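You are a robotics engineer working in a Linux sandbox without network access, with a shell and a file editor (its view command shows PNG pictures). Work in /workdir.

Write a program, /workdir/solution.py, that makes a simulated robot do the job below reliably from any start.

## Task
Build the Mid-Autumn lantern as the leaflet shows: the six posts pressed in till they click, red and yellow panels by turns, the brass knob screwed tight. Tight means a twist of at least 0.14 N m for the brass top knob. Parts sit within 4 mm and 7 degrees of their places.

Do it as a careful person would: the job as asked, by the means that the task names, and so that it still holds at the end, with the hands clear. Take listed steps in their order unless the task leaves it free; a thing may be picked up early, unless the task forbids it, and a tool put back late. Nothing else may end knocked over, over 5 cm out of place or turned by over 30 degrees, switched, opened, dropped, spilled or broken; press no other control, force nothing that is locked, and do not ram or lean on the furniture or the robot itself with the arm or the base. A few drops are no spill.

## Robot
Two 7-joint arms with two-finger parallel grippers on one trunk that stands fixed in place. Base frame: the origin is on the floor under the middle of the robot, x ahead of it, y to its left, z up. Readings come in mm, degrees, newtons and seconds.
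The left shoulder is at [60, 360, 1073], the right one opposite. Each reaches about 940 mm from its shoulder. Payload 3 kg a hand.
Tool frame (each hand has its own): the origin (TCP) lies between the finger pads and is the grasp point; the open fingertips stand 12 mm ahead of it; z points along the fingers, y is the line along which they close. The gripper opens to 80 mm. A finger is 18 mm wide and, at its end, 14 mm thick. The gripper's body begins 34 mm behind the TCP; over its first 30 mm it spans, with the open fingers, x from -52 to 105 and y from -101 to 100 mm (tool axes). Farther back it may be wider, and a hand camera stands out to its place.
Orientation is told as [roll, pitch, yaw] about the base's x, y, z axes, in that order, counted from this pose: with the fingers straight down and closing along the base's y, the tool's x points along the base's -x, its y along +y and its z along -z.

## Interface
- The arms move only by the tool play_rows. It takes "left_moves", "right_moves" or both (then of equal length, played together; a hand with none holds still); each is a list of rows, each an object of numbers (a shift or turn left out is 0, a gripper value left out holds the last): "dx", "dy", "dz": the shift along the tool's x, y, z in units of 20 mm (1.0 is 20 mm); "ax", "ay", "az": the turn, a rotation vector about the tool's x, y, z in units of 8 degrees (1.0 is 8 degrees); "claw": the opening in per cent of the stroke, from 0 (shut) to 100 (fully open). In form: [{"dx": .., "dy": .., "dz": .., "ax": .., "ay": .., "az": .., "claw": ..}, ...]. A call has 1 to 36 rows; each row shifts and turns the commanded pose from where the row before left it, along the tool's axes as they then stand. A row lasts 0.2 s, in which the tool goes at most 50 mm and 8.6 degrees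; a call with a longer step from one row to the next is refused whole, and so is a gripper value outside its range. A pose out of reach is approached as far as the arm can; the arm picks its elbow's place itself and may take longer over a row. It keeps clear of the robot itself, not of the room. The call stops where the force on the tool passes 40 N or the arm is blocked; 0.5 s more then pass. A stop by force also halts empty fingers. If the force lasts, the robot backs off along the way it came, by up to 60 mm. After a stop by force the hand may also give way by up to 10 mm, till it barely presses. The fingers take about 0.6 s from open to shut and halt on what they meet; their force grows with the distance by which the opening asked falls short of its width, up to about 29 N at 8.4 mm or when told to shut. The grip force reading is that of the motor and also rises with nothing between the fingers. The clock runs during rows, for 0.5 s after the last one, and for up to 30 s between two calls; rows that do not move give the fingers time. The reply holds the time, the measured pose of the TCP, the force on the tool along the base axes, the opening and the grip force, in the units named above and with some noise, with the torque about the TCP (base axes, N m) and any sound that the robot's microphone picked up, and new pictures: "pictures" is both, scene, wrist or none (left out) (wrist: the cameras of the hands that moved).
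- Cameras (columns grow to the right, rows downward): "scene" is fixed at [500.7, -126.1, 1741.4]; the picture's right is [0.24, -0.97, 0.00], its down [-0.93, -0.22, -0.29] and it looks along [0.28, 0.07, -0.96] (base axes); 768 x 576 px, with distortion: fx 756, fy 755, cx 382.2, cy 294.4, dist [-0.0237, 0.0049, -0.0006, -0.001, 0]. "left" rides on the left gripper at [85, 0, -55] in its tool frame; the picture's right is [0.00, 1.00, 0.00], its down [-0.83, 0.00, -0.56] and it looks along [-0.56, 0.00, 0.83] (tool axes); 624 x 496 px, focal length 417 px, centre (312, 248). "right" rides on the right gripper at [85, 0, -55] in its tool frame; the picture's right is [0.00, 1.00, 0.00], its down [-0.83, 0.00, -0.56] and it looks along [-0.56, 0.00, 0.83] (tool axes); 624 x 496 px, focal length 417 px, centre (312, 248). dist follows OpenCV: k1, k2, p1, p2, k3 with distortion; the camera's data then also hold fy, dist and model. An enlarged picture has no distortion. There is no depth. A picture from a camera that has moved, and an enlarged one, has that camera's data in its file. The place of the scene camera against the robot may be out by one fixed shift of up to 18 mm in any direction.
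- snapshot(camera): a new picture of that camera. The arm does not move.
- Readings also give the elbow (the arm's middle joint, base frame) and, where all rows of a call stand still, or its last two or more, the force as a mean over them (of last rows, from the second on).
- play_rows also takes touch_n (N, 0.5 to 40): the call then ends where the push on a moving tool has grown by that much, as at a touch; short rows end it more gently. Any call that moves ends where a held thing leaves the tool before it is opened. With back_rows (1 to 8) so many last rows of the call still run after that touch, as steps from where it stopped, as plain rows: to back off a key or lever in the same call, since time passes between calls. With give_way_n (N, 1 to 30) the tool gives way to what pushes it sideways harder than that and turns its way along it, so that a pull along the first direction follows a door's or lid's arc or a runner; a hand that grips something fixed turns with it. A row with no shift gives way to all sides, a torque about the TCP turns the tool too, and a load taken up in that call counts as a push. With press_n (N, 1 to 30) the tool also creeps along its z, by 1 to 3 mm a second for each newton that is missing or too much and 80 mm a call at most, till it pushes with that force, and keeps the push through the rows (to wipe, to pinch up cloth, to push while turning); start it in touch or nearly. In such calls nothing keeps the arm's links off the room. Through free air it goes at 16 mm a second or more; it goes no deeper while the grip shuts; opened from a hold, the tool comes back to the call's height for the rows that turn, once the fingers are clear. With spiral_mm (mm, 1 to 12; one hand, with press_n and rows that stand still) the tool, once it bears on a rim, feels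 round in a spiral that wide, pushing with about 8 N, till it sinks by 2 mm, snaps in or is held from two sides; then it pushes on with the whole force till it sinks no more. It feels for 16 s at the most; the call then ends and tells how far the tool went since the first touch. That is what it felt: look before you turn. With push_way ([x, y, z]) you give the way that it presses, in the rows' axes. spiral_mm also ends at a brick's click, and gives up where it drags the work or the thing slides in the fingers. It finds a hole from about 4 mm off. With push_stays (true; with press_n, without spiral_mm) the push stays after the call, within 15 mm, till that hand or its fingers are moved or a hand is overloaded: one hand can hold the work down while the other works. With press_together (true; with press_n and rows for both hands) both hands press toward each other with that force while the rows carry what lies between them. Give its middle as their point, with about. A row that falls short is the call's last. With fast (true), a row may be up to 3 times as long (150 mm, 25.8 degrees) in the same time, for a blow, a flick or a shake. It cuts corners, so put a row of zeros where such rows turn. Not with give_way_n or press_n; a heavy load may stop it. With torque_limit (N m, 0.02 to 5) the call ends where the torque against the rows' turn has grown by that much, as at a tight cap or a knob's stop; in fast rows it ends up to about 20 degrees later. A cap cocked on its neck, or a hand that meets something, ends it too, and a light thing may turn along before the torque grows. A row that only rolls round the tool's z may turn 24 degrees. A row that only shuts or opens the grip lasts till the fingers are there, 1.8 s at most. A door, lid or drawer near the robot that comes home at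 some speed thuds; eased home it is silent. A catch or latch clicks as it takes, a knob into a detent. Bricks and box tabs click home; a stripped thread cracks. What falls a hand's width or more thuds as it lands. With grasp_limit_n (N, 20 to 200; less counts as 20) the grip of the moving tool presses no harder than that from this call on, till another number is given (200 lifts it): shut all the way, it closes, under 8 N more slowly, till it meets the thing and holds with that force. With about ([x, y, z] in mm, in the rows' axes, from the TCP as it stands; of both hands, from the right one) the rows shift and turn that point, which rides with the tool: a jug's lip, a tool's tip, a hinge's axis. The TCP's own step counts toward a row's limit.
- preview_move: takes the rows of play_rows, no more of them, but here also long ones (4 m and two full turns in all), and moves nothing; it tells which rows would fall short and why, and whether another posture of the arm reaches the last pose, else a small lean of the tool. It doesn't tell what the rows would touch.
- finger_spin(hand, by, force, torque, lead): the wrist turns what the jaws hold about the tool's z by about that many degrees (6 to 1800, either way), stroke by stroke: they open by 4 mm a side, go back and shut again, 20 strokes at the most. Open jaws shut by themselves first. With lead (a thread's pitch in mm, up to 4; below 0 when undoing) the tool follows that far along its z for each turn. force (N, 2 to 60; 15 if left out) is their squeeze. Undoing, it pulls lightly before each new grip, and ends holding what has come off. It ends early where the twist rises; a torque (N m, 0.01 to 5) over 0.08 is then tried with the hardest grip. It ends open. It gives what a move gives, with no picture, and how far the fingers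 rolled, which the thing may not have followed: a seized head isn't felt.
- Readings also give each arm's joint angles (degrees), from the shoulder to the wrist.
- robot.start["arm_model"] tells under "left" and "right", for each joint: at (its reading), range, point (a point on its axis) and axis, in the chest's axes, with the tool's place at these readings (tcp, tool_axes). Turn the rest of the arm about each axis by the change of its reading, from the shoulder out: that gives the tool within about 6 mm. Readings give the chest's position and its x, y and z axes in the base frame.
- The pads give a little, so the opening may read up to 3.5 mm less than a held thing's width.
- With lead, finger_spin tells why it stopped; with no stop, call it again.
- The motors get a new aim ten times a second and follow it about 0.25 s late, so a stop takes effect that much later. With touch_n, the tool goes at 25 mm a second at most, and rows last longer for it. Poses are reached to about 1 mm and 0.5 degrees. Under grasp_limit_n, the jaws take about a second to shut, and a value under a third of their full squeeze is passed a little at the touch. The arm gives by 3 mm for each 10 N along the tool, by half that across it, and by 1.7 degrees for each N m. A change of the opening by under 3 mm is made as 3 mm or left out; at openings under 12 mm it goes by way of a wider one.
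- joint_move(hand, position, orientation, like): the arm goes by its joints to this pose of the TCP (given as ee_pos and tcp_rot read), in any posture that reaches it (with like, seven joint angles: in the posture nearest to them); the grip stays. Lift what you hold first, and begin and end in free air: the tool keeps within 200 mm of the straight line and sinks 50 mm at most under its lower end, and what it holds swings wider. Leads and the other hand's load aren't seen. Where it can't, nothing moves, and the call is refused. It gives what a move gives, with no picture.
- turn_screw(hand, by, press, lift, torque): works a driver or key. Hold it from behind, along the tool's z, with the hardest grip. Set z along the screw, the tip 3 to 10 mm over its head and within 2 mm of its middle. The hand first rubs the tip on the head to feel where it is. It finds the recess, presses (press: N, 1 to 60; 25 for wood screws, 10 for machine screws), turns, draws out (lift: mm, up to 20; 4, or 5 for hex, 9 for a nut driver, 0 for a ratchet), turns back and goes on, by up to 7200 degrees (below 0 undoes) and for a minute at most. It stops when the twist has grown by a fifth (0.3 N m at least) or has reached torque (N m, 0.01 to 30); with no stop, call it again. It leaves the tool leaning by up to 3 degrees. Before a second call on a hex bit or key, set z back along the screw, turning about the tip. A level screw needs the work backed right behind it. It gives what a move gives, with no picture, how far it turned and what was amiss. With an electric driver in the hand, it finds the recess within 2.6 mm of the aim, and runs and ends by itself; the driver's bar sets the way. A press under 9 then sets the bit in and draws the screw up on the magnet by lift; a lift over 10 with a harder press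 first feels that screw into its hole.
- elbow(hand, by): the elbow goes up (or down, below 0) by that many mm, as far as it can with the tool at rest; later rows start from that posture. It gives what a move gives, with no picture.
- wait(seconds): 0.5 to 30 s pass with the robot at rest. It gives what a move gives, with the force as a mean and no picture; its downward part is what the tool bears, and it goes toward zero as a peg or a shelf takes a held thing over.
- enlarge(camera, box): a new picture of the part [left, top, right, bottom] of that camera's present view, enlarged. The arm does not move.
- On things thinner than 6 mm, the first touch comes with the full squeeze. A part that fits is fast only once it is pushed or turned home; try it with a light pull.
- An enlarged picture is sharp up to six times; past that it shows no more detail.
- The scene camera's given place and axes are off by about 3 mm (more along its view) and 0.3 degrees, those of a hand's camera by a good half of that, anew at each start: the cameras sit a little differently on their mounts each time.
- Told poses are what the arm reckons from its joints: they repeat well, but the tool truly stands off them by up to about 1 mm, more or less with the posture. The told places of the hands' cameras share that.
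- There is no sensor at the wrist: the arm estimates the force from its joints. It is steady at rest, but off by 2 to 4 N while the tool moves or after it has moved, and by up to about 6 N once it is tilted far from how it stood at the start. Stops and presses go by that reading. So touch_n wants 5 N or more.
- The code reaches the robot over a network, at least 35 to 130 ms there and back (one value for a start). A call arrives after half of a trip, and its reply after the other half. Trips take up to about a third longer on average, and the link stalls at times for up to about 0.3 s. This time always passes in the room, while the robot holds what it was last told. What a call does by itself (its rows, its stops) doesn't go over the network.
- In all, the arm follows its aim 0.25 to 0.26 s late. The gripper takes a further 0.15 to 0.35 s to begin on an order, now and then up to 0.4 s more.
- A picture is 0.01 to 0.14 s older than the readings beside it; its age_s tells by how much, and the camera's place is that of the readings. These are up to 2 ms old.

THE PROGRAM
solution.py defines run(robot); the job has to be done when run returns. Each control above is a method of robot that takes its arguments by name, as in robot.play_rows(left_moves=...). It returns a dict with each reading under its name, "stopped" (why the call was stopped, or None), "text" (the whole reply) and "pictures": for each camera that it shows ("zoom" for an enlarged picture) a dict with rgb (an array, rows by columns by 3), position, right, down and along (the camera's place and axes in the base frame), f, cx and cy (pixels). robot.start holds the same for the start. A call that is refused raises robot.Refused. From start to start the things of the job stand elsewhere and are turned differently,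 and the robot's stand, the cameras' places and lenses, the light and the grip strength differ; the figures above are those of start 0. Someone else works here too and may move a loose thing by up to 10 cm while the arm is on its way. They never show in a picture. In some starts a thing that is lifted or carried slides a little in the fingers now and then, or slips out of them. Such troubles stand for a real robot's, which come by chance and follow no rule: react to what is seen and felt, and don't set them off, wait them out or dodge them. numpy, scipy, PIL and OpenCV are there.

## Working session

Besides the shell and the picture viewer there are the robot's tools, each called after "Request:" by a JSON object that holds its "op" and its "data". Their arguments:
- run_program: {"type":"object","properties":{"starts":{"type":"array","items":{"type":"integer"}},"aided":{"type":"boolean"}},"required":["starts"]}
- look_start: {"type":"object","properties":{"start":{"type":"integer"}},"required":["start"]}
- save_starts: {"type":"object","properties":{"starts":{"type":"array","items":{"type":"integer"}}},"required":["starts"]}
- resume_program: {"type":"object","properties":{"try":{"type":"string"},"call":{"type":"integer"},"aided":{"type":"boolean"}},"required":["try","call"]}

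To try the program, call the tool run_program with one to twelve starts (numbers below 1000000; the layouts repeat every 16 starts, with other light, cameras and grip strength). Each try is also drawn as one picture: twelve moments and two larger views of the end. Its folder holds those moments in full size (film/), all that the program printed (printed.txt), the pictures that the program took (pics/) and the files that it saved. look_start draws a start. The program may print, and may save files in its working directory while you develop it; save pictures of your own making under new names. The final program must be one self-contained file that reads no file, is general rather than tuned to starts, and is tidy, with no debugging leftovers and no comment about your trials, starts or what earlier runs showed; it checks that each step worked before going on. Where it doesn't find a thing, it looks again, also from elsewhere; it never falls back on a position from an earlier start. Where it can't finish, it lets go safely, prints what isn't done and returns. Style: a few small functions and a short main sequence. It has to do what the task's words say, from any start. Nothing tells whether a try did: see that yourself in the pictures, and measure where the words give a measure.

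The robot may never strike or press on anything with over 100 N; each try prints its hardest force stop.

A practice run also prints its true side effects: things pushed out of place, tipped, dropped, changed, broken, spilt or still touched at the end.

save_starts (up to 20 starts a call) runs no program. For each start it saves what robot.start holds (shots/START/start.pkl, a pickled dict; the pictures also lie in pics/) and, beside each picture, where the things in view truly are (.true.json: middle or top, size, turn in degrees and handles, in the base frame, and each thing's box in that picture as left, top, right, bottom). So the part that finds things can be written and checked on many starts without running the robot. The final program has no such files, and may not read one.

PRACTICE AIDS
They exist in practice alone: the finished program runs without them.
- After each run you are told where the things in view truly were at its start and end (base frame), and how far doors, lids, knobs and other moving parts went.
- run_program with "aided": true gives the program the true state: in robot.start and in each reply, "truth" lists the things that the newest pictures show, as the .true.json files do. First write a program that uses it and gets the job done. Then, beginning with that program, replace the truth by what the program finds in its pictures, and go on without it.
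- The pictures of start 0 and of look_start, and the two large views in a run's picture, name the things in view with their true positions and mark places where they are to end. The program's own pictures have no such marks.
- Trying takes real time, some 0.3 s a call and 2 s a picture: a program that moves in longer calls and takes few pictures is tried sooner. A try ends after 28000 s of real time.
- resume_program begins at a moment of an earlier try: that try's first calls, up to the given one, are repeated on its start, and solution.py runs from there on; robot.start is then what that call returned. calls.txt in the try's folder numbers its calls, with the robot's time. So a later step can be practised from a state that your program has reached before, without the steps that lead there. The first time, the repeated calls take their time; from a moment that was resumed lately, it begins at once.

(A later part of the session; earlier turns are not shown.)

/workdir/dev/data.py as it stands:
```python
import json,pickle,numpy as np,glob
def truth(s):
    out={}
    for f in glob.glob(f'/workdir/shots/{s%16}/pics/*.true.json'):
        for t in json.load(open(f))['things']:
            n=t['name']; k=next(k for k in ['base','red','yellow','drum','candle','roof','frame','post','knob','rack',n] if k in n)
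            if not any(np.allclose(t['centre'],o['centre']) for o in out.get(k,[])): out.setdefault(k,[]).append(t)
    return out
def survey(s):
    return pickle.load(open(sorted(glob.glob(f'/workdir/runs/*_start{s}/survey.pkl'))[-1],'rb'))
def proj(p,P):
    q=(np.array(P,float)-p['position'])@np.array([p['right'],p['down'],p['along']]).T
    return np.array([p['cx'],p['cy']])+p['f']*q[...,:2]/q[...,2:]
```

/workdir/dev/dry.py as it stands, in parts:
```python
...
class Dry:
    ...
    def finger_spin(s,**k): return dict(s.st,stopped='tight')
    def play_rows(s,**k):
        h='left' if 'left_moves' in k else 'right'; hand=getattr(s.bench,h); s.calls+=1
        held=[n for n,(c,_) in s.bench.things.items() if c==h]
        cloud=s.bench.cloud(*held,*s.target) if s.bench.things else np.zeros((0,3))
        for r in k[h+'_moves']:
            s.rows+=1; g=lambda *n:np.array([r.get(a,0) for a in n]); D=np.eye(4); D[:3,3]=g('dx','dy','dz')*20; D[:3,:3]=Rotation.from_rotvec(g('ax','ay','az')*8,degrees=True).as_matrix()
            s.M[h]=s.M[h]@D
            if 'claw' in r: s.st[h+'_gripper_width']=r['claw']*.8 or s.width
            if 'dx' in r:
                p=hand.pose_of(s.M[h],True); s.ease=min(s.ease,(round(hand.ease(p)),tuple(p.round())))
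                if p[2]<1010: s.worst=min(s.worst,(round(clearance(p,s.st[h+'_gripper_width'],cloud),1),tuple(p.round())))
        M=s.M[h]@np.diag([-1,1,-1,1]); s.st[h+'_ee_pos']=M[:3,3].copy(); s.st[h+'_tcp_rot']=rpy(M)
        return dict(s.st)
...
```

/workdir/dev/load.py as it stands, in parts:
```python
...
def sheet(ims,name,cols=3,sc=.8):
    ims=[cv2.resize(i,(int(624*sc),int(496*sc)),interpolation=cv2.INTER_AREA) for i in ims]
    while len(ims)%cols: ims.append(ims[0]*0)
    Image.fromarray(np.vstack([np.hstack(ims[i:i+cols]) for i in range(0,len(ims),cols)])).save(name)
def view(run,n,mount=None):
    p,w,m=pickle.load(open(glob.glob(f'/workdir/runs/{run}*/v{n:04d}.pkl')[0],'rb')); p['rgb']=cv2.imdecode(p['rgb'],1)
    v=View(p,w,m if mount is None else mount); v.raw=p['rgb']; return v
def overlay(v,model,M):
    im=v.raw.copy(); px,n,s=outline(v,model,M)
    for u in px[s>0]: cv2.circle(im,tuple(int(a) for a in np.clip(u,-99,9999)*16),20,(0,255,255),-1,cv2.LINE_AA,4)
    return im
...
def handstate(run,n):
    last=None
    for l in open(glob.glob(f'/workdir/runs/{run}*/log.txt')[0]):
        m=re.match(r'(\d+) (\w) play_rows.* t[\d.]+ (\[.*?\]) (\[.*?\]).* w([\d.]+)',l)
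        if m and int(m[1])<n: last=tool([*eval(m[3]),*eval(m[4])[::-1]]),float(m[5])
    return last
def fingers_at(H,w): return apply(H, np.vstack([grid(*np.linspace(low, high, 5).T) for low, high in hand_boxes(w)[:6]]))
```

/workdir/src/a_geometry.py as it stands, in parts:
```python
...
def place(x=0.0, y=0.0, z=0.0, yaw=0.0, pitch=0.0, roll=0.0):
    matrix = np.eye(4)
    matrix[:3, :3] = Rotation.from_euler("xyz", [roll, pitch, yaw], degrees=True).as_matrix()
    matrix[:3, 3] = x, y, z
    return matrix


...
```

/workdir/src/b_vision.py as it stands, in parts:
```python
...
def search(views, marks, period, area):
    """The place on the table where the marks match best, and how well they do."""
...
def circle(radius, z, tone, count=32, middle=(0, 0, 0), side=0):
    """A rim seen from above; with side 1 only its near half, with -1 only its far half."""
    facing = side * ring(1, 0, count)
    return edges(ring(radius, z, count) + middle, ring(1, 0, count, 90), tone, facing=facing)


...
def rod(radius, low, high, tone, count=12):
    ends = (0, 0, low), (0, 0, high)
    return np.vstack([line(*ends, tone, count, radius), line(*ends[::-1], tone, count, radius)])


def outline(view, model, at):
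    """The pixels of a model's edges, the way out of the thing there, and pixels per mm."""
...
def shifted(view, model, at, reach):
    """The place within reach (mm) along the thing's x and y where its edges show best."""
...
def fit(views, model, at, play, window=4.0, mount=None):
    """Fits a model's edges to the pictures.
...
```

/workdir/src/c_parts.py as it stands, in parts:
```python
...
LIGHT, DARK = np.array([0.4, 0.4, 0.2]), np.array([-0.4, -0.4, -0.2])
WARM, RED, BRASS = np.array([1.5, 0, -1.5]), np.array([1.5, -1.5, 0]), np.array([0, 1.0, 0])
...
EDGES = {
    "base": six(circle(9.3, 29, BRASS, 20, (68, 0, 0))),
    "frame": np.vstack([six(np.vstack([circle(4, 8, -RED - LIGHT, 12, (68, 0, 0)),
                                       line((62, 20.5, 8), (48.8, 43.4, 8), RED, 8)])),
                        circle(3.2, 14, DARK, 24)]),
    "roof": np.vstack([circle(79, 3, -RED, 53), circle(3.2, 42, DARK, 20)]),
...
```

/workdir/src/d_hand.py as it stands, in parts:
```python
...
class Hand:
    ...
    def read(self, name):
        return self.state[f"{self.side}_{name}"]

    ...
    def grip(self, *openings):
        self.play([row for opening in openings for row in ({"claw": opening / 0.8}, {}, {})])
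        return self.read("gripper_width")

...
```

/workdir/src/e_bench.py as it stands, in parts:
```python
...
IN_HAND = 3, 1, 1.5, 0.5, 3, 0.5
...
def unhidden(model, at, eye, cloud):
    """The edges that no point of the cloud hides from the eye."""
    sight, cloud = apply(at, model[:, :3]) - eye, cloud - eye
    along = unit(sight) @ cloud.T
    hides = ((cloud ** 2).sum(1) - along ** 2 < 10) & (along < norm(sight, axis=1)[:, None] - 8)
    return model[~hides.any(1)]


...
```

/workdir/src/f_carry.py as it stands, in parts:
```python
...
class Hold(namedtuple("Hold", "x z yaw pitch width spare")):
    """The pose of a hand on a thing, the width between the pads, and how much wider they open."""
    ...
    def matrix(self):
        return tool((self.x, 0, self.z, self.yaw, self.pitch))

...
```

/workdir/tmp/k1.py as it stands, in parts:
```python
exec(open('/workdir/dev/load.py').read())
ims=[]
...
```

View /workdir/tmp/m.png

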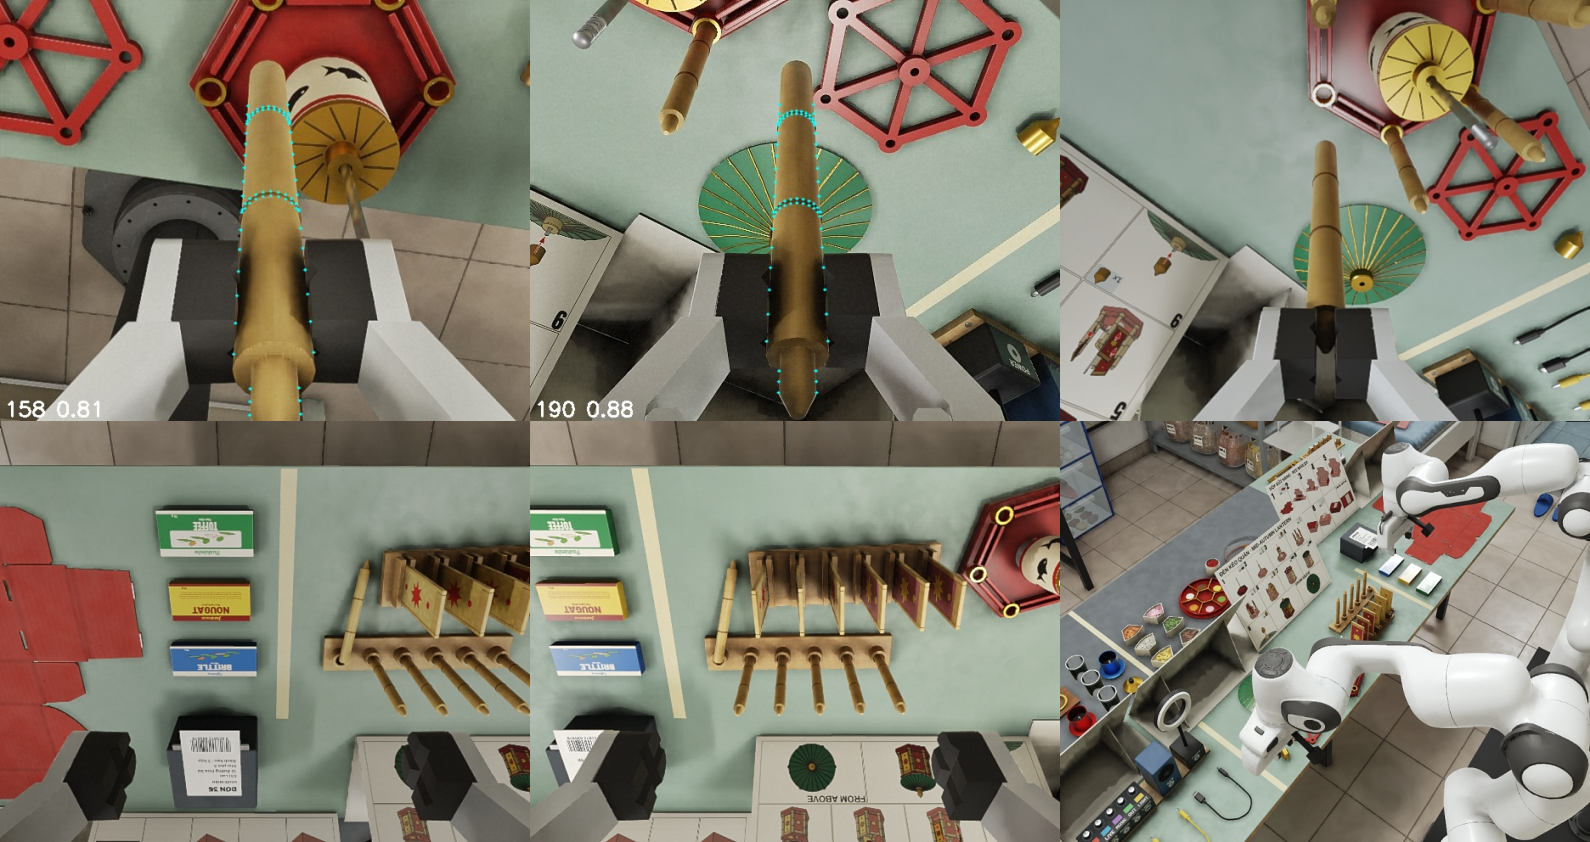

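```bash
cd /workdir && L(){ awk -v a=$2 -v b=$3 '/^[0-9]/{n=$1} n>=a && n<=b' runs/026_start$1/log.txt | sed 's/play_rows//; s/ {}//; s/\[[0-9.]*s\]//; s/; the comm.*//; s/ F\[[^]]*\]//; s/ g[0-9.]* / /' | cut -c1-170; }; grep -H TROUBLE runs/026_start{34,36,38,39,43,44,47}/full.txt | cut -c15-120; echo 39; L 39 432 436; echo 44; n=$(grep 'out of reach' runs/026_start44/full.txt | awk '{print $NF}'); L 44 $((n-5)) $n; echo 36;  n=$(grep -m1 'out of reach' runs/026_start36/full.txt | awk '{print $NF}'); L 36 $((n-6)) $((n+3)); grep -B3 'out of reach' runs/026_start{39,44}/full.txt | cut -c15-200
```

```text
34/full.txt:TROUBLE bring_base_near it is not between the fingers call 96
36/full.txt:TROUBLE install drum the left arm did not get there: stopped in row 4 (left hand): the held th
36/full.txt:TROUBLE bring_base_near it is not where it was call 126
36/full.txt:TROUBLE stand_knob the left arm did not get there: stopped in row 6 (left hand): the held thin
36/full.txt:TROUBLE stand_knob the left arm did not get there: out of reach call 554
36/full.txt:TROUBLE stand_knob the left arm did not get there: out of reach call 555
36/full.txt:TROUBLE stand_knob the left arm did not get there: out of reach call 556
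38/full.txt:TROUBLE bring_base_near the left arm did not get there: stopped in row 9 (left hand): the held
38/full.txt:TROUBLE install post 1 it did not click call 204
39/full.txt:TROUBLE bring_base_near it is not between the fingers call 81
39/full.txt:TROUBLE install panel 5 the right arm did not get there: out of reach call 435
43/full.txt:TROUBLE bring_base_near it is not where it was call 109
43/full.txt:TROUBLE install post 0 it does not go into its place call 225
44/full.txt:TROUBLE install roof the left arm did not get there: stopped in row 4 (left hand): the held th
44/full.txt:TROUBLE stand_knob the left arm did not get there: out of reach call 597
47/full.txt:TROUBLE install panel 3 it does not go into its place call 404
39
432 r enlarge 0 {'camera': 'right', 'box': [231, 212, 397, 344]} ['stopped', '3.76 times; it has an f, cx and cy of its own', 'truth'] 
   fit [432] [ 607.89 -157.07  736.99] rpy[  0.     0.   159.87] moved[-0.13 -0.19  0.  ] agree 0.93
433 r preview_move 6 every row is in reach 
434 r preview_move 15 every row is in reach 
435 r  9 t719.5 [664.7, -345.9, 957.5] [0.8, 28.9, -172.8] w11.1 q[-160.0, -12.1, 164.3, 133.0, 27.1, 7.2, -207.6]   
436 r  35 t727.1 [599.7, -329.9, 1084.3] [0.2, 9.8, 0.3] w11.1 q[-104.3, -16.2, 101.2, 109.4, 15.7, 78.0, -9.0]   
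44
592 l enlarge 0 {'camera': 'left', 'box': [229, 182, 395, 314]} ['stopped', '3.76 times; it has an f, cx and cy of its own', 'truth'] 
593 l preview_move 4 every row is in reach 
594 l preview_move 13 every row is in reach 
595 l  5 t1026.4 [604.1, 309.8, 953.6] [0.3, 46.0, -174.6] w34.6 q[5.9, 11.1, 10.0, 148.3, 35.8, -28.4, -198.8]   
596 l  3 t1027.6 [604.0, 309.8, 953.7] [0.3, 46.0, -174.6] w34.6 q[5.9, 11.1, 10.0, 148.3, 35.8, -28.4, -198.8]   
597 l  7 t1029.2 [605.1, 309.0, 898.7] [0.3, 46.0, -174.6] w34.6 q[46.9, 25.1, -39.3, 149.2, -0.3, -33.0, -157.7]   
36
548 l  3 t910.2 [606.4, 299.3, 955.3] [0.0, 46.1, -149.6] w6.1 q[14.1, 4.6, -6.4, 137.1, -91.6, 26.1, -59.3]   
549 l  36 t916.4 [605.9, 298.2, 955.1] [0.1, 42.0, 112.3] w6.1 q[-87.0, 98.7, 90.5, 130.9, -77.4, 58.2, -208.7]   
550 l  36 t917.1 [605.8, 297.8, 955.1] [0.2, 42.0, 112.4] w6.1 q[-87.0, 98.6, 90.5, 130.9, -77.3, 58.1, -208.7]   
551 l  36 t917.8 [604.9, 296.8, 955.7] [-0.3, 41.8, 111.7] w6.1 q[-86.9, 98.4, 90.6, 131.0, -77.3, 58.2, -208.9]   
552 l  36 t918.6 [605.4, 295.6, 955.6] [-0.2, 41.8, 111.8] w6.1 q[-86.7, 98.4, 90.5, 131.0, -77.4, 58.0, -208.7]   
553 l  36 t919.3 [604.7, 294.5, 956.9] [-0.8, 41.5, 110.9] w6.1 q[-86.6, 98.2, 90.7, 131.1, -77.4, 58.3, -209.1]   
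554 l  7 t920.1 [602.3, 293.6, 958.2] [-1.3, 41.3, 110.6] w6.1 q[-86.8, 98.6, 91.0, 131.6, -78.2, 58.8, -208.6]   
555 l  22 t921.0 [601.5, 290.8, 959.0] [-0.2, 36.0, 108.4] w6.1 q[-83.9, 98.8, 93.9, 129.5, -77.8, 66.4, -208.9]   
556 l  21 t921.8 [600.7, 289.9, 958.8] [-0.2, 32.7, 107.2] w6.1 q[-82.4, 98.6, 95.2, 128.7, -78.5, 70.2, -208.5]   
557 r snapshot 0 {'camera': 'scene'} ['stopped', 'taken', 'truth'] 
39/full.txt-   sits [ 0.5  -2.13  0.  ] 0.925
39/full.txt-== 17 install panel 5 call 432 t 717.0 real 1612
39/full.txt-plan panel 5 right (9.5, 117.5, 0, 30, 3.2, 8) [11.0, 7.3] [ 685.61 -412.1   849.5   196.3    30.  ] [ 687.75 -103.49  853.79  -80.34   30.  ]
39/full.txt:TROUBLE install panel 5 the right arm did not get there: out of reach call 435

44/full.txt-picked lying knob 20.8
44/full.txt-lying knob [609.3 310. ] -174.6 [0.8939187791612414, 1.0]
44/full.txt-plan lying knob left (4, 16.5, 0, 46, 21, 14) [11.2, 11.2] [ 605.32  309.62  736.5  -174.6    46.  ] [607.73 310.   737.49   0.   -28.  ]
44/full.txt:TROUBLE stand_knob the left arm did not get there: out of reach call 597
```

```bash
cd /workdir
L(){ awk -v a=$2 -v b=$3 '/^[0-9]/{n=$1} n>=a && n<=b' runs/026_start$1/log.txt | sed 's/play_rows//; s/ {}//; s/\[[0-9.]*s\]//; s/; the comm.*//; s/ q\[[^]]*\]//; s/ g[0-9.]* / /; s/\[.stopped.*//' | cut -c1-150; }; sed -n '/^== 15/,$p' runs/026_start47/full.txt | grep -v 'steer [17]' | cut -c1-150;  for s in 34 39 36 43; do echo "## $s"; grep -B4 -A0 'TROUBLE bring' runs/026_start$s/full.txt | grep -v ^way | cut -c1-150; grep -A9 'TROUBLE bring' runs/026_start$s/full.txt | grep again | awk '$NF>8'; done; echo 40; grep -E "fit|enlarge" runs/026_start40/log.txt | tail -6 | cut -c1-120; grep -E "again|candle|drum" runs/026_start40/full.txt | cut -c1-120
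```

```text
== 15 install panel 3 call 346 t 581.4 real 1361
plan panel 3 right (9.5, 117.5, 0, 30, 3.2, 8) [11.2, 7.4] [ 642.02 -325.93  849.5   168.7    30.  ] [586.55 -15.41 853.86 223.45  30.  ]
picked panel 3 3.1
   in hand [-4.94  2.21 -0.1 ] 0.5
   short 132.83602110928803 [1.7, -1.0, -1.0]
   in hand [-4.87  1.97  0.  ] 0.4444444444444444
   short 132.43602110928805 [1.4, -0.5, 0.2]
   in hand [-4.5   1.77 -0.11] 0.5740740740740741
   short 122.66743331427824 [1.3, 0.2, -0.5]
   in hand [-4.48  1.99 -0.2 ] 0.5185185185185185
   short 122.7264782998908 [1.1, 0.0, -0.2]
   in hand [-4.61  1.88 -0.36] 0.5
   short 123.42647829989073 [0.3, -0.6, 0.5]
   in hand [-5.11  2.07 -0.3 ] 0.5185185185185185
   short 123.97626165564236 [1.0, 0.6, 0.7]
TROUBLE install panel 3 it does not go into its place call 404
STOP still holds panel 3
## 34
picked frame 7.0
lying knob [683.1 -32.5] -154.1 [0.9027777777777778, 1.0]
plan lying knob left (0, 14.5, 0, 0, 21.0, 14) [10.4, 11.2] [ 683.1  -32.5  734.5 -154.1    0. ] [ 610.   250.   734.5 -150.     0. ]
picked lying knob 0.0
TROUBLE bring_base_near it is not between the fingers call 96
   again lying knob 0.5 1.0 [746.2  46.8] 101
## 39
== 4 bring_base_near call 73 t 136.7 real 289
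plan frame left (34, 13.5, 0, 0, 6.2, 14) [11.2, 11.2] [ 602.85   28.24  733.5  -145.67    0.  ] [ 600.56   63.    733.5  -150.      0.  ]
picked frame 0.0
TROUBLE bring_base_near it is not between the fingers call 81
   again frame 0.43 1.0 [616.9  145.51] 99
## 36
lying knob [618.1 -65.7] -64.10000000000005 [0.8902633455064562, 1.0]
plan lying knob left (0, 14.5, 0, 0, 21.0, 14) [10.8, 11.2] [618.1 -65.7 734.5 -64.1   0. ] [ 610.   300.   734.5 -150.     0. ]
picked lying knob 21.1
plan base left (0, 190, 300, -35, 4.7, 25) [10.5, 11.2] [814.01 -22.74 910.   -32.15 -35.  ] [635.   -10.   910.   -13.67 -35.  ]
TROUBLE bring_base_near it is not where it was call 126
## 43
lying knob [ 636.2 -100. ] 38.9 [0.8925252623028226, 1.0]
plan lying knob left (0, 14.5, 0, 0, 21.0, 14) [10.4, 11.2] [ 636.2 -100.   734.5   38.9    0. ] [ 610.   210.   734.5 -150.     0. ]
picked lying knob 21.0
plan base left (0, 190, 300, -35, 4.7, 25) [10.2, 11.2] [814.39 -72.98 910.   -30.34 -35.  ] [ 635.   -100.    910.    -20.67  -35.  ]
TROUBLE bring_base_near it is not where it was call 109
40
27 r enlarge 0 {'camera': 'right', 'box': [260, 314, 364, 396]} ['stopped', '6.00 times; it has an f, cx and cy of its o
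   fit [27] [ 610.37 -513.42  720.  ] rpy[ 0.  0. 90.] moved[-0.33 -0.02  0.  ] agree 0.14
45 r enlarge 0 {'camera': 'right', 'box': [259, 317, 363, 399]} ['stopped', '6.00 times; it has an f, cx and cy of its o
   fit [45] [ 611.04 -518.07  720.  ] rpy[ 0.    0.   89.99] moved[-0.11 -0.72  0.  ] agree 0.16
63 r enlarge 0 {'camera': 'right', 'box': [260, 316, 364, 399]} ['stopped', '5.98 times; it has an f, cx and cy of its o
   fit [63] [ 618.79 -529.16  720.  ] rpy[ 0.    0.   90.07] moved[0.64 0.64 0.  ] agree 0.26
drum [ 673.8 -496.8] 0.7406939779009137
candle [ 603.8 -509.3] 0.8099906856954511
== 2 install candle call 22 t 42.1 real 80
plan candle right (0, 79, 0, 45, 16, 20) [11.2, 8.6] [ 603.8 -509.3  799.    90.    45. ] [825.6 -23.1 841.  171.   45. 
TROUBLE install candle it is not where it was call 27
   again base 0.97 0.97 [824.3 -22.4] 1
   again frame 0.96 0.95 [610.7   50.38] 6
   again roof 0.86 0.86 [793.7 188.1] 2
   again drum 0.75 0.76 [ 673.7 -495.6] 1
   again candle 0.79 0.8 [ 603.2 -509.4] 1
   again post rack 0.94 0.94 [ 782.6 -318.2] 1
   again panel rack 0.78 0.78 [ 676.9 -222.5] 1
   again lying knob 0.84 0.84 [683.8 -69.4] 2
plan candle right (0, 79, 0, 45, 16, 20) [11.2, 8.6] [ 603.2 -509.4  799.    90.    45. ] [825.6 -23.1 841.  171.   45. 
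TROUBLE install candle it is not where it was call 45
   again base 0.97 0.97 [824.9 -22.5] 1
   again frame 0.97 0.97 [611.3   48.48] 2
   again roof 0.89 0.89 [793.7 188.1] 0
   again drum 0.76 0.76 [ 674.3 -494.3] 1
   again candle 0.78 0.78 [ 613.7 -536.9] 29
   again post rack 0.94 0.94 [ 782.5 -316.9] 1
   again panel rack 0.78 0.78 [ 676.3 -221.2] 1
   again lying knob 0.85 0.84 [682.5 -70.7] 2
plan candle right (0, 79, 0, 45, 16, 20) [9.4, 8.6] [ 613.7 -536.9  799.    90.    45. ] [825.6 -23.1 841.  171.   45. ]
TROUBLE install candle it is not where it was call 63
   again base 0.97 0.97 [825.  -23.1] 1
   again frame 0.97 0.97 [611.3   49.08] 1
   again roof 0.89 0.9 [793.1 193.1] 5
   again drum 0.73 0.73 [ 673.8 -495.6] 1
STOP not found drum
```

```bash
cd /workdir && grep -E "^(35[0-9]|36[0-4]) |^   fit \[3[56]" runs/026_start47/log.txt | sed 's/play_rows//; s/ {}//; s/\[[0-9.]*s\]//; s/; the comm.*//; s/ q\[[^]]*\]//; s/ g[0-9.]* / /; s/\[.stopped.*//' | cut -c1-160; cat > tmp/k2.py <<'E'
exec(open('/workdir/dev/load.py').read())
def f(run,n):
    g=glob.glob(f'runs/{run}/f{n:04d}.jpg')
    return np.array(Image.open(g[0])) if g else view(run,n).raw
a=sys.argv[3:]
sheet([f(x.split(':')[0].replace('_','_start'),int(x.split(':')[1])) for x in a],'tmp/m.png',int(sys.argv[1]),float(sys.argv[2]))
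E
cp tmp/k2.py dev/pics.py; ls runs/026_start40 | grep '^v' | head -4; ls runs/026_start47 | grep '^f03[56]'; python dev/pics.py 3 .8 026_40:27 026_40:4 026_36:126 026_43:109 026_47:358 026_47:359;  python -c "
exec(open('dev/load.py').read())
T=truth(40); print(T['candle'],T['drum'])"
```

```text
   fit [36] [791.59 -45.01 975.06] rpy[  0.04  -0.22 170.69] moved[-0.09  0.14  0.35] agree 0.81
350 r enlarge 0 {'camera': 'right', 'box': [229, 228, 390, 356]} 
   fit [350] [ 656.68 -326.06  732.  ] rpy[  0.     0.   170.17] moved[0.18 0.37 0.  ] agree 0.95
351 r  3 t585.8 [641.4, -326.8, 955.7] [0.0, 30.0, 168.9] F[0.6, -0.3, -1.0] w11.6   
352 r  4 t587.1 [647.2, -325.2, 881.7] [0.1, 30.0, 170.3] F[-0.7, -1.8, 0.5] w11.6   
353 r  4 {'touch_n': 6} t589.3 [647.0, -325.4, 849.4] [0.1, 29.9, 170.2] F[0.8, -1.6, -0.6] w11.6   
354 r  3 t590.9 [646.9, -325.5, 849.5] [0.2, 30.0, 170.3] F[0.6, -2.0, -0.4] w3.1   
355 r  4 t592.2 [647.2, -325.4, 874.3] [0.1, 29.9, 170.2] F[0.4, -0.7, 0.4] w3.1   
356 r  15 t595.8 [584.8, -15.8, 1061.7] [0.4, 30.0, -136.4] F[0.6, -1.2, -0.8] w3.1   
357 r  4 t597.2 [584.8, -15.9, 992.1] [0.4, 29.9, -136.4] F[0.6, -0.1, 1.7] w2.7   
358 r enlarge 0 {'camera': 'right', 'box': [249, 218, 375, 319]} 
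   fit [358] [597.15  -8.25 874.49] rpy[   0.73    1.15 -136.63] moved[-0.4  -0.61 -0.1 ] agree 0.50
359 r enlarge 0 {'camera': 'right', 'box': [250, 152, 519, 366]} 
   fit [359] [633.82 -51.47 720.06] rpy[ 0.    0.   43.49] moved[ 0.34 -0.49  0.  ] agree 0.89
360 r  3 t598.8 [584.9, -15.9, 992.2] [0.4, 30.0, -136.4] F[0.6, -0.1, 1.0] w2.7   
361 r  7 {'touch_n': 6} t599.9 [585.3, -15.6, 992.1] [0.4, 30.0, -136.4] F[0.2, 0.3, -1.0] w2.7 stopped in row 1 (right hand): the force on the tool changed by 
362 r  7 {'touch_n': 6} t600.9 [585.5, -16.0, 991.7] [0.4, 29.9, -136.4] F[0.7, 0.6, 0.0] w2.7 stopped in row 1 (right hand): the force on the tool changed by a
363 r  36 {'touch_n': 6} t602.1 [585.6, -15.9, 991.6] [0.4, 29.9, -136.4] F[1.9, -0.9, -1.6] w2.7 stopped in row 3 (right hand): the force on the tool changed b
364 r  36 {'touch_n': 6} t603.2 [585.2, -15.4, 991.4] [0.4, 29.9, -136.4] F[1.7, -1.0, -1.0] w2.7 stopped in row 3 (right hand): the force on the tool changed b
   fit [366] [597.28  -8.27 874.62] rpy[   0.67   -0.76 -136.64] moved[-0.38 -0.73  0.  ] agree 0.44
   fit [367] [633.77 -51.52 720.06] rpy[ 0.   0.  43.5] moved[ 0.45 -0.2   0.  ] agree 0.89
v0004.pkl
v0007.pkl
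v0011.pkl
v0014.pkl
f0350.jpg
f0358.jpg
f0359.jpg
f0366.jpg
f0367.jpg
[{'name': 'electric candle', 'centre': [617.0, 229.0, 762.0], 'size': [38.0, 38.0, 84.0], 'yaw': 157.0, 'tilt': 0, 'foot_top_z': [720.0, 804.0]}] [{'name': 'shadow drum', 'centre': [741.0, 347.0, 759.0], 'size': [54.0, 54.0, 79.0], 'yaw': 46.0, 'tilt': 0, 'foot_top_z': [720.0, 799.0], 'box': [329, 209, 352, 242]}]
```

View /workdir/tmp/m.png

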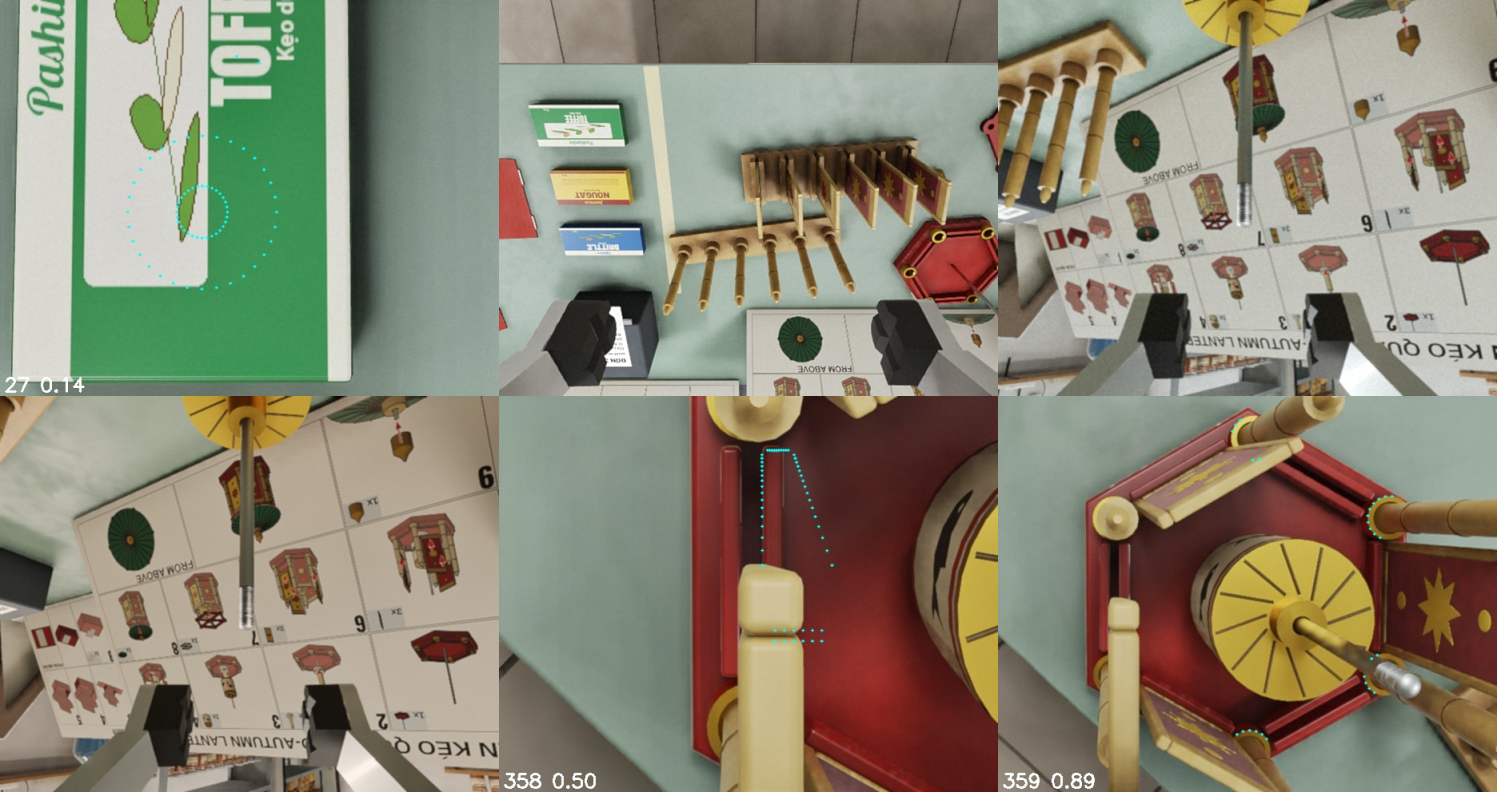

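```bash
cd /workdir && python - <<'E'
exec(open('dev/load.py').read())
for l in open('runs/026_start47/truth.txt'):
    n,t=l.split(' ',1)
    if int(n) in (350,358,359,366):
        print(n,[(x['name'][:6],x['centre'],x['yaw'],x['tilt'],x['foot_top_z']) for x in eval(t) if 'silk' in x['name'] and (x['centre'][2]>800 or n=='350' and x['centre'][1]<-300)])
E
for k in post panel candle drum frame roof knob; do echo "== $k"; for f in runs/02[56]_start*/full.txt; do grep -A1 "^picked $k" $f | grep "in hand" | sed 's/   in hand //; s/\(\] 0\...\).*/\1/' | tr '\n' ' '; done | tr -s ' ' | cut -c1-1500; echo; done
```

```text
350 [('yellow', [657.0, -328.0, 790.0], -10.0, 2, [732.0, 848.0]), ('yellow', [649.0, -368.0, 790.0], -10.0, 2, [732.0, 848.0])]
358 [('yellow', [588.0, -13.0, 923.0], 43.0, 6, [862.0, 983.0])]
359 [('yellow', [589.0, -13.0, 923.0], 43.0, 6, [863.0, 983.0])]
366 [('yellow', [586.0, -15.0, 923.0], 43.0, 10, [862.0, 984.0])]
== post
[-0.02 0.02 1.75] 0.75 [0.11 0.01 1.73] 0.87 [-2.37 0.29 2. ] 0.87 [-2.49 0.18 2.89] 0.73 [-2.57 0.04 2.08] 0.93 [-1.1 -0.9 1.95] 0.87 [-0.78 -0.8 1.97] 0.87 [-0.36 -0.8 1.75] 0.91 [-1.19 -0.82 1.35] 0.83 [-0.34 -0.4 1.29] 0.87 [-0.18 -0.56 1.1 ] 0.91 [ 1. -0.18 0.97] 0.9 [-1.05 -0.69 1.05] 0.84 [-0.43 -0.58 1.47] 0.83 [ 1.62 -0.44 1.54] 0.76 [-2.37 0.04 1.44] 0.87 [-1.1 -0.26 0.59] 0.88 [-2.44 -0.02 0.42] 0.90 [0.8 0.26 1.17] 0.87 [-1.18 -0.08 0.68] 0.88 [-0.58 -0.15 0.74] 0.87 [0.82 0.19 1.94] 0.87 [-1.07 -0.23 1.3 ] 0.79 [-0.82 0.24 1.01] 0.88 [-0.36 -0.53 0.23] 0.9 [-0.4 0.31 2.08] 0.92 [1.37 0.07 1.08] 0.86 [0.13 0.23 0.59] 0.92 [-1.77 0.18 1.76] 0.77 [-0.95 0.31 1.76] 0.93 [-0.87 0.15 1.45] 0.92 [-1.79 -0.6 3.11] 0.81 [ 0.31 -0.55 1.98] 0.93 [-0.26 -0.34 2.1 ] 0.86 [-0.57 -0.46 2.35] 0.92 [-1.42 -0.25 3.57] 0.88 [-3.2 -0.03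 2.89] 0.96 [-2.31 -0.49 2.87] 0.92 [ 1.33 0.2 -0.14] 0.85 [-1.1 0.35 0.33] 0.83 [-0.41 0.27 -0.64] 0.85 [-0.09 0.14 2.08] 0.92 [-0.41 0.95 0.79] 0.89 [-1.45 0.4 1.29] 0.91 [-0.8 0.14 0.61] 0.92 

== panel
[-0.05 -0.08 -0.24] 1.0 [-0.76 -0.62 0.56] 1.0 [ 0.29 0.34 -0.05] 1.0 [0.29 0.21 0.01] 1.0 [-0.37 0.36 0.88] 1.0 [-0.85 -2.21 -0.17] 0.57 [ 0.41 1.03 -0.03] 1.0 [-4.72 -0.57 -1.44] 1.0 [-3.11 0.34 -0.02] 0.98 [-1.52 0.93 -0.55] 1.0 [-0.83 0.51 0.69] 1.0 [ 2.12 -0.06 -1.79] 1.0 [ 0.69 0.95 -0.23] 1.0 [ 0.19 -0.39 -0.04] 1.0 [ 6.1 0.25 -3.52] 1.0 [ 3.92 0.3 -3.67] 0.88 [ 5.04 0. -2.81] 1.0 [ 1.54 0.4 -0.21] 1.0 [0.51 0.23 0.57] 0.94 [ 0.75 -1.23 -0.34] 0.98 [0.09 0.47 0.33] 1.0 [-1.22 -1.45 -0.41] 1.0 [0.19 0.28 0.97] 1.0 [-2.03 0.25 -0.46] 1.0 [-0.29 -0.34 0.35] 1.0 [-2.22 -0.55 -1.04] 1.0 [-0.86 0.68 -0.89] 1.0 [ 2.13 -0.4 -1.74] 1.0 [ 0.28 0.38 -0.79] 1.0 [-0.78 -0.67 -0.69] 1.0 [-0.87 0.29 0.71] 1.0 [1.01 0.8 0.42] 1.0 [ 0.53 -0.34 0.36] 1.0 [-4.94 2.21 -0.1 ] 0.5 

== candle
[ 0.51 -0.4 0.07] 0.80 [0.08 0.22 0.85] 0.79 [-1.11 -0.05 0.35] 0.77 [ 0.15 -0.04 -3.97] 0.83 [ 0.1 0.41 -4.66] 0.73 [ 0.21 -1.31 0.54] 0.85 [-0.18 -0.98 1.46] 0.81 [0.07 0.45 1.77] 0.79 [ 0.16 -0.27 0.34] 0.82 [ 0.05 -0.41 2.14] 0.81 [0.07 0.18 0.35] 0.81 

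== drum
[-1.1 -0.41 1.68] 1.0 [ 0.91 -0.1 0.9 ] 1.0 [ 0.66 0.47 -0.13] 1.0 [ 1.24 -0.45 -4.13] 1.0 [-0.85 0.08 1.42] 0.85 [ 0.99 -0.96 0.36] 0.97 [-1.28 -0.33 0.89] 1.0 [-0.89 0.04 2.55] 1.0 [-1.63 -0.37 -2.13] 1.0 [-0.11 -0.11 0.76] 1.0 [ 1.39 0.09 -0.42] 1.0 

== frame
[-0.6 -0.44 0.43] 0.89 [-0.99 0.23 1.2 ] 0.94 [ 1.69 0.18 -0.49] 0.89 [ 0.71 -0.37 1.38] 0.91 [ 0.76 -0.23 -2.37] 0.88 

== roof
[ 0.25 -0.02 0.45] 0.91 [-0.37 0.2 -0.15] 0.82 [-0.37 -0.09 -0.29] 0.96 [ 0.2 -1.14 1.64] 0.88 [0.1 0.07 0.6 ] 0.85 

== knob
[ 3.73 0.02 -6.2 ] 0.72 [-0.48 0.08 -1.5 ] 0.56 [ 1.08 -0.21 -4.32] 0.66 [ 2.68 0.37 -3.23] 0.51 
```

```bash
cd /workdir
cat > tmp/h1.py <<'E'
exec(open('/workdir/dev/load.py').read())
def cases(kindname):
    for d in sorted(glob.glob('/workdir/runs/026_start*')):
        run=d.split('/')[-1]; full=open(d+'/full.txt').read().splitlines(); log=open(d+'/log.txt').read().splitlines()
        for i,l in enumerate(full):
            m=re.match(r'== \d+ install '+kindname+r'.* call (\d+)',l)
            if not m: continue
            pl=next((x for x in full[i+1:i+3] if x.startswith('plan')),None)
            if not pl: continue
            hold=Hold(*eval(re.search(r'\(.*?\)',pl)[0])); ns=[int(x.split()[0]) for x in log if ' enlarge' in x[:16] and int(x.split()[0])>int(m[1])]
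            if len(ns)<2: continue
            H,w=handstate(run,ns[1])
            if w<hold.width+3: yield run,ns[1],H,w,hold
def held(run,n,H,w,hold,model,play=IN_HAND,slides=(0,)):
    v=view(run,n); best=None
    for s in slides:
        at=H@inv(hold.matrix)@place(z=-s); m=unhidden(model,at,v.eye,fingers_at(H,w)); m=m[outline(v,m,at)[2]>0]
        if len(m)<15: continue
        out,ag=fit([v],m,shifted(v,m,at,6),play,3)
        if best is None or ag>best[1]: best=out,ag,m
    out,ag,m=best
    return (hold.matrix@inv(H)@out),ag,overlay(v,m,out)
E
cat > tmp/h2.py <<'E'
exec(open('/workdir/tmp/h1.py').read())
P=np.vstack([rod(6, 25, 116, WARM, 16), rod(3.4, 122, 126, WARM, 3), circle(6,120,WARM,32,side=-1),circle(6,1.6,LIGHT,24,side=1)] + [
        circle(6, node + edge, LIGHT * edge, 24, side=1) for node in (40, 82) for edge in (-0.8, 0.8)])
C=list(cases('post'))[::4]; ims=[]
for c in C:
    a,ag,im=held(*c,EDGES['post']); b,bg,im=held(*c,P); ims.append(im)
    print(c[0][-2:],c[1],c[4].pitch,a[:3,3],round(ag,2),b[:3,3],round(bg,2))
sheet([ims[i] for i in (0,3,8)],'tmp/m.png',3,1)
E
python tmp/h2.py
```

```text
32 142 12 [-0.02  0.02  1.75] 0.75 [-0.26  0.02  2.55] 0.71
32 254 0 [-2.57  0.04  2.08] 0.94 [-2.73  0.01  2.45] 0.78
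34 260 -22 [-1.19 -0.82  1.35] 0.84 [-0.65 -0.8   0.14] 0.72
36 205 -12 [-1.05 -0.69  1.05] 0.85 [ 0.21 -0.84 -3.98] 0.64
36 316 -12 [-1.1  -0.26  0.59] 0.89 [ 0.35 -0.07 -5.2 ] 0.66
39 172 -12 [-0.58 -0.15  0.74] 0.88 [-0.52 -0.17  0.56] 0.72
39 283 -12 [-0.36 -0.53  0.23] 0.9 [-0.29 -0.53  0.04] 0.76
41 221 0 [-1.77  0.18  1.76] 0.78 [-1.93  0.    2.54] 0.67
44 159 0 [ 0.31 -0.55  1.98] 0.94 [ 0.14 -0.55  2.42] 0.8
44 270 0 [-3.2  -0.03  2.89] 0.96 [-3.42 -0.04  3.62] 0.84
47 148 -30 [-0.41  0.27 -0.64] 0.86 [-0.39  0.38 -0.24] 0.72
47 257 -22 [-0.8   0.14  0.61] 0.92 [-0.25  0.14  0.33] 0.91
```

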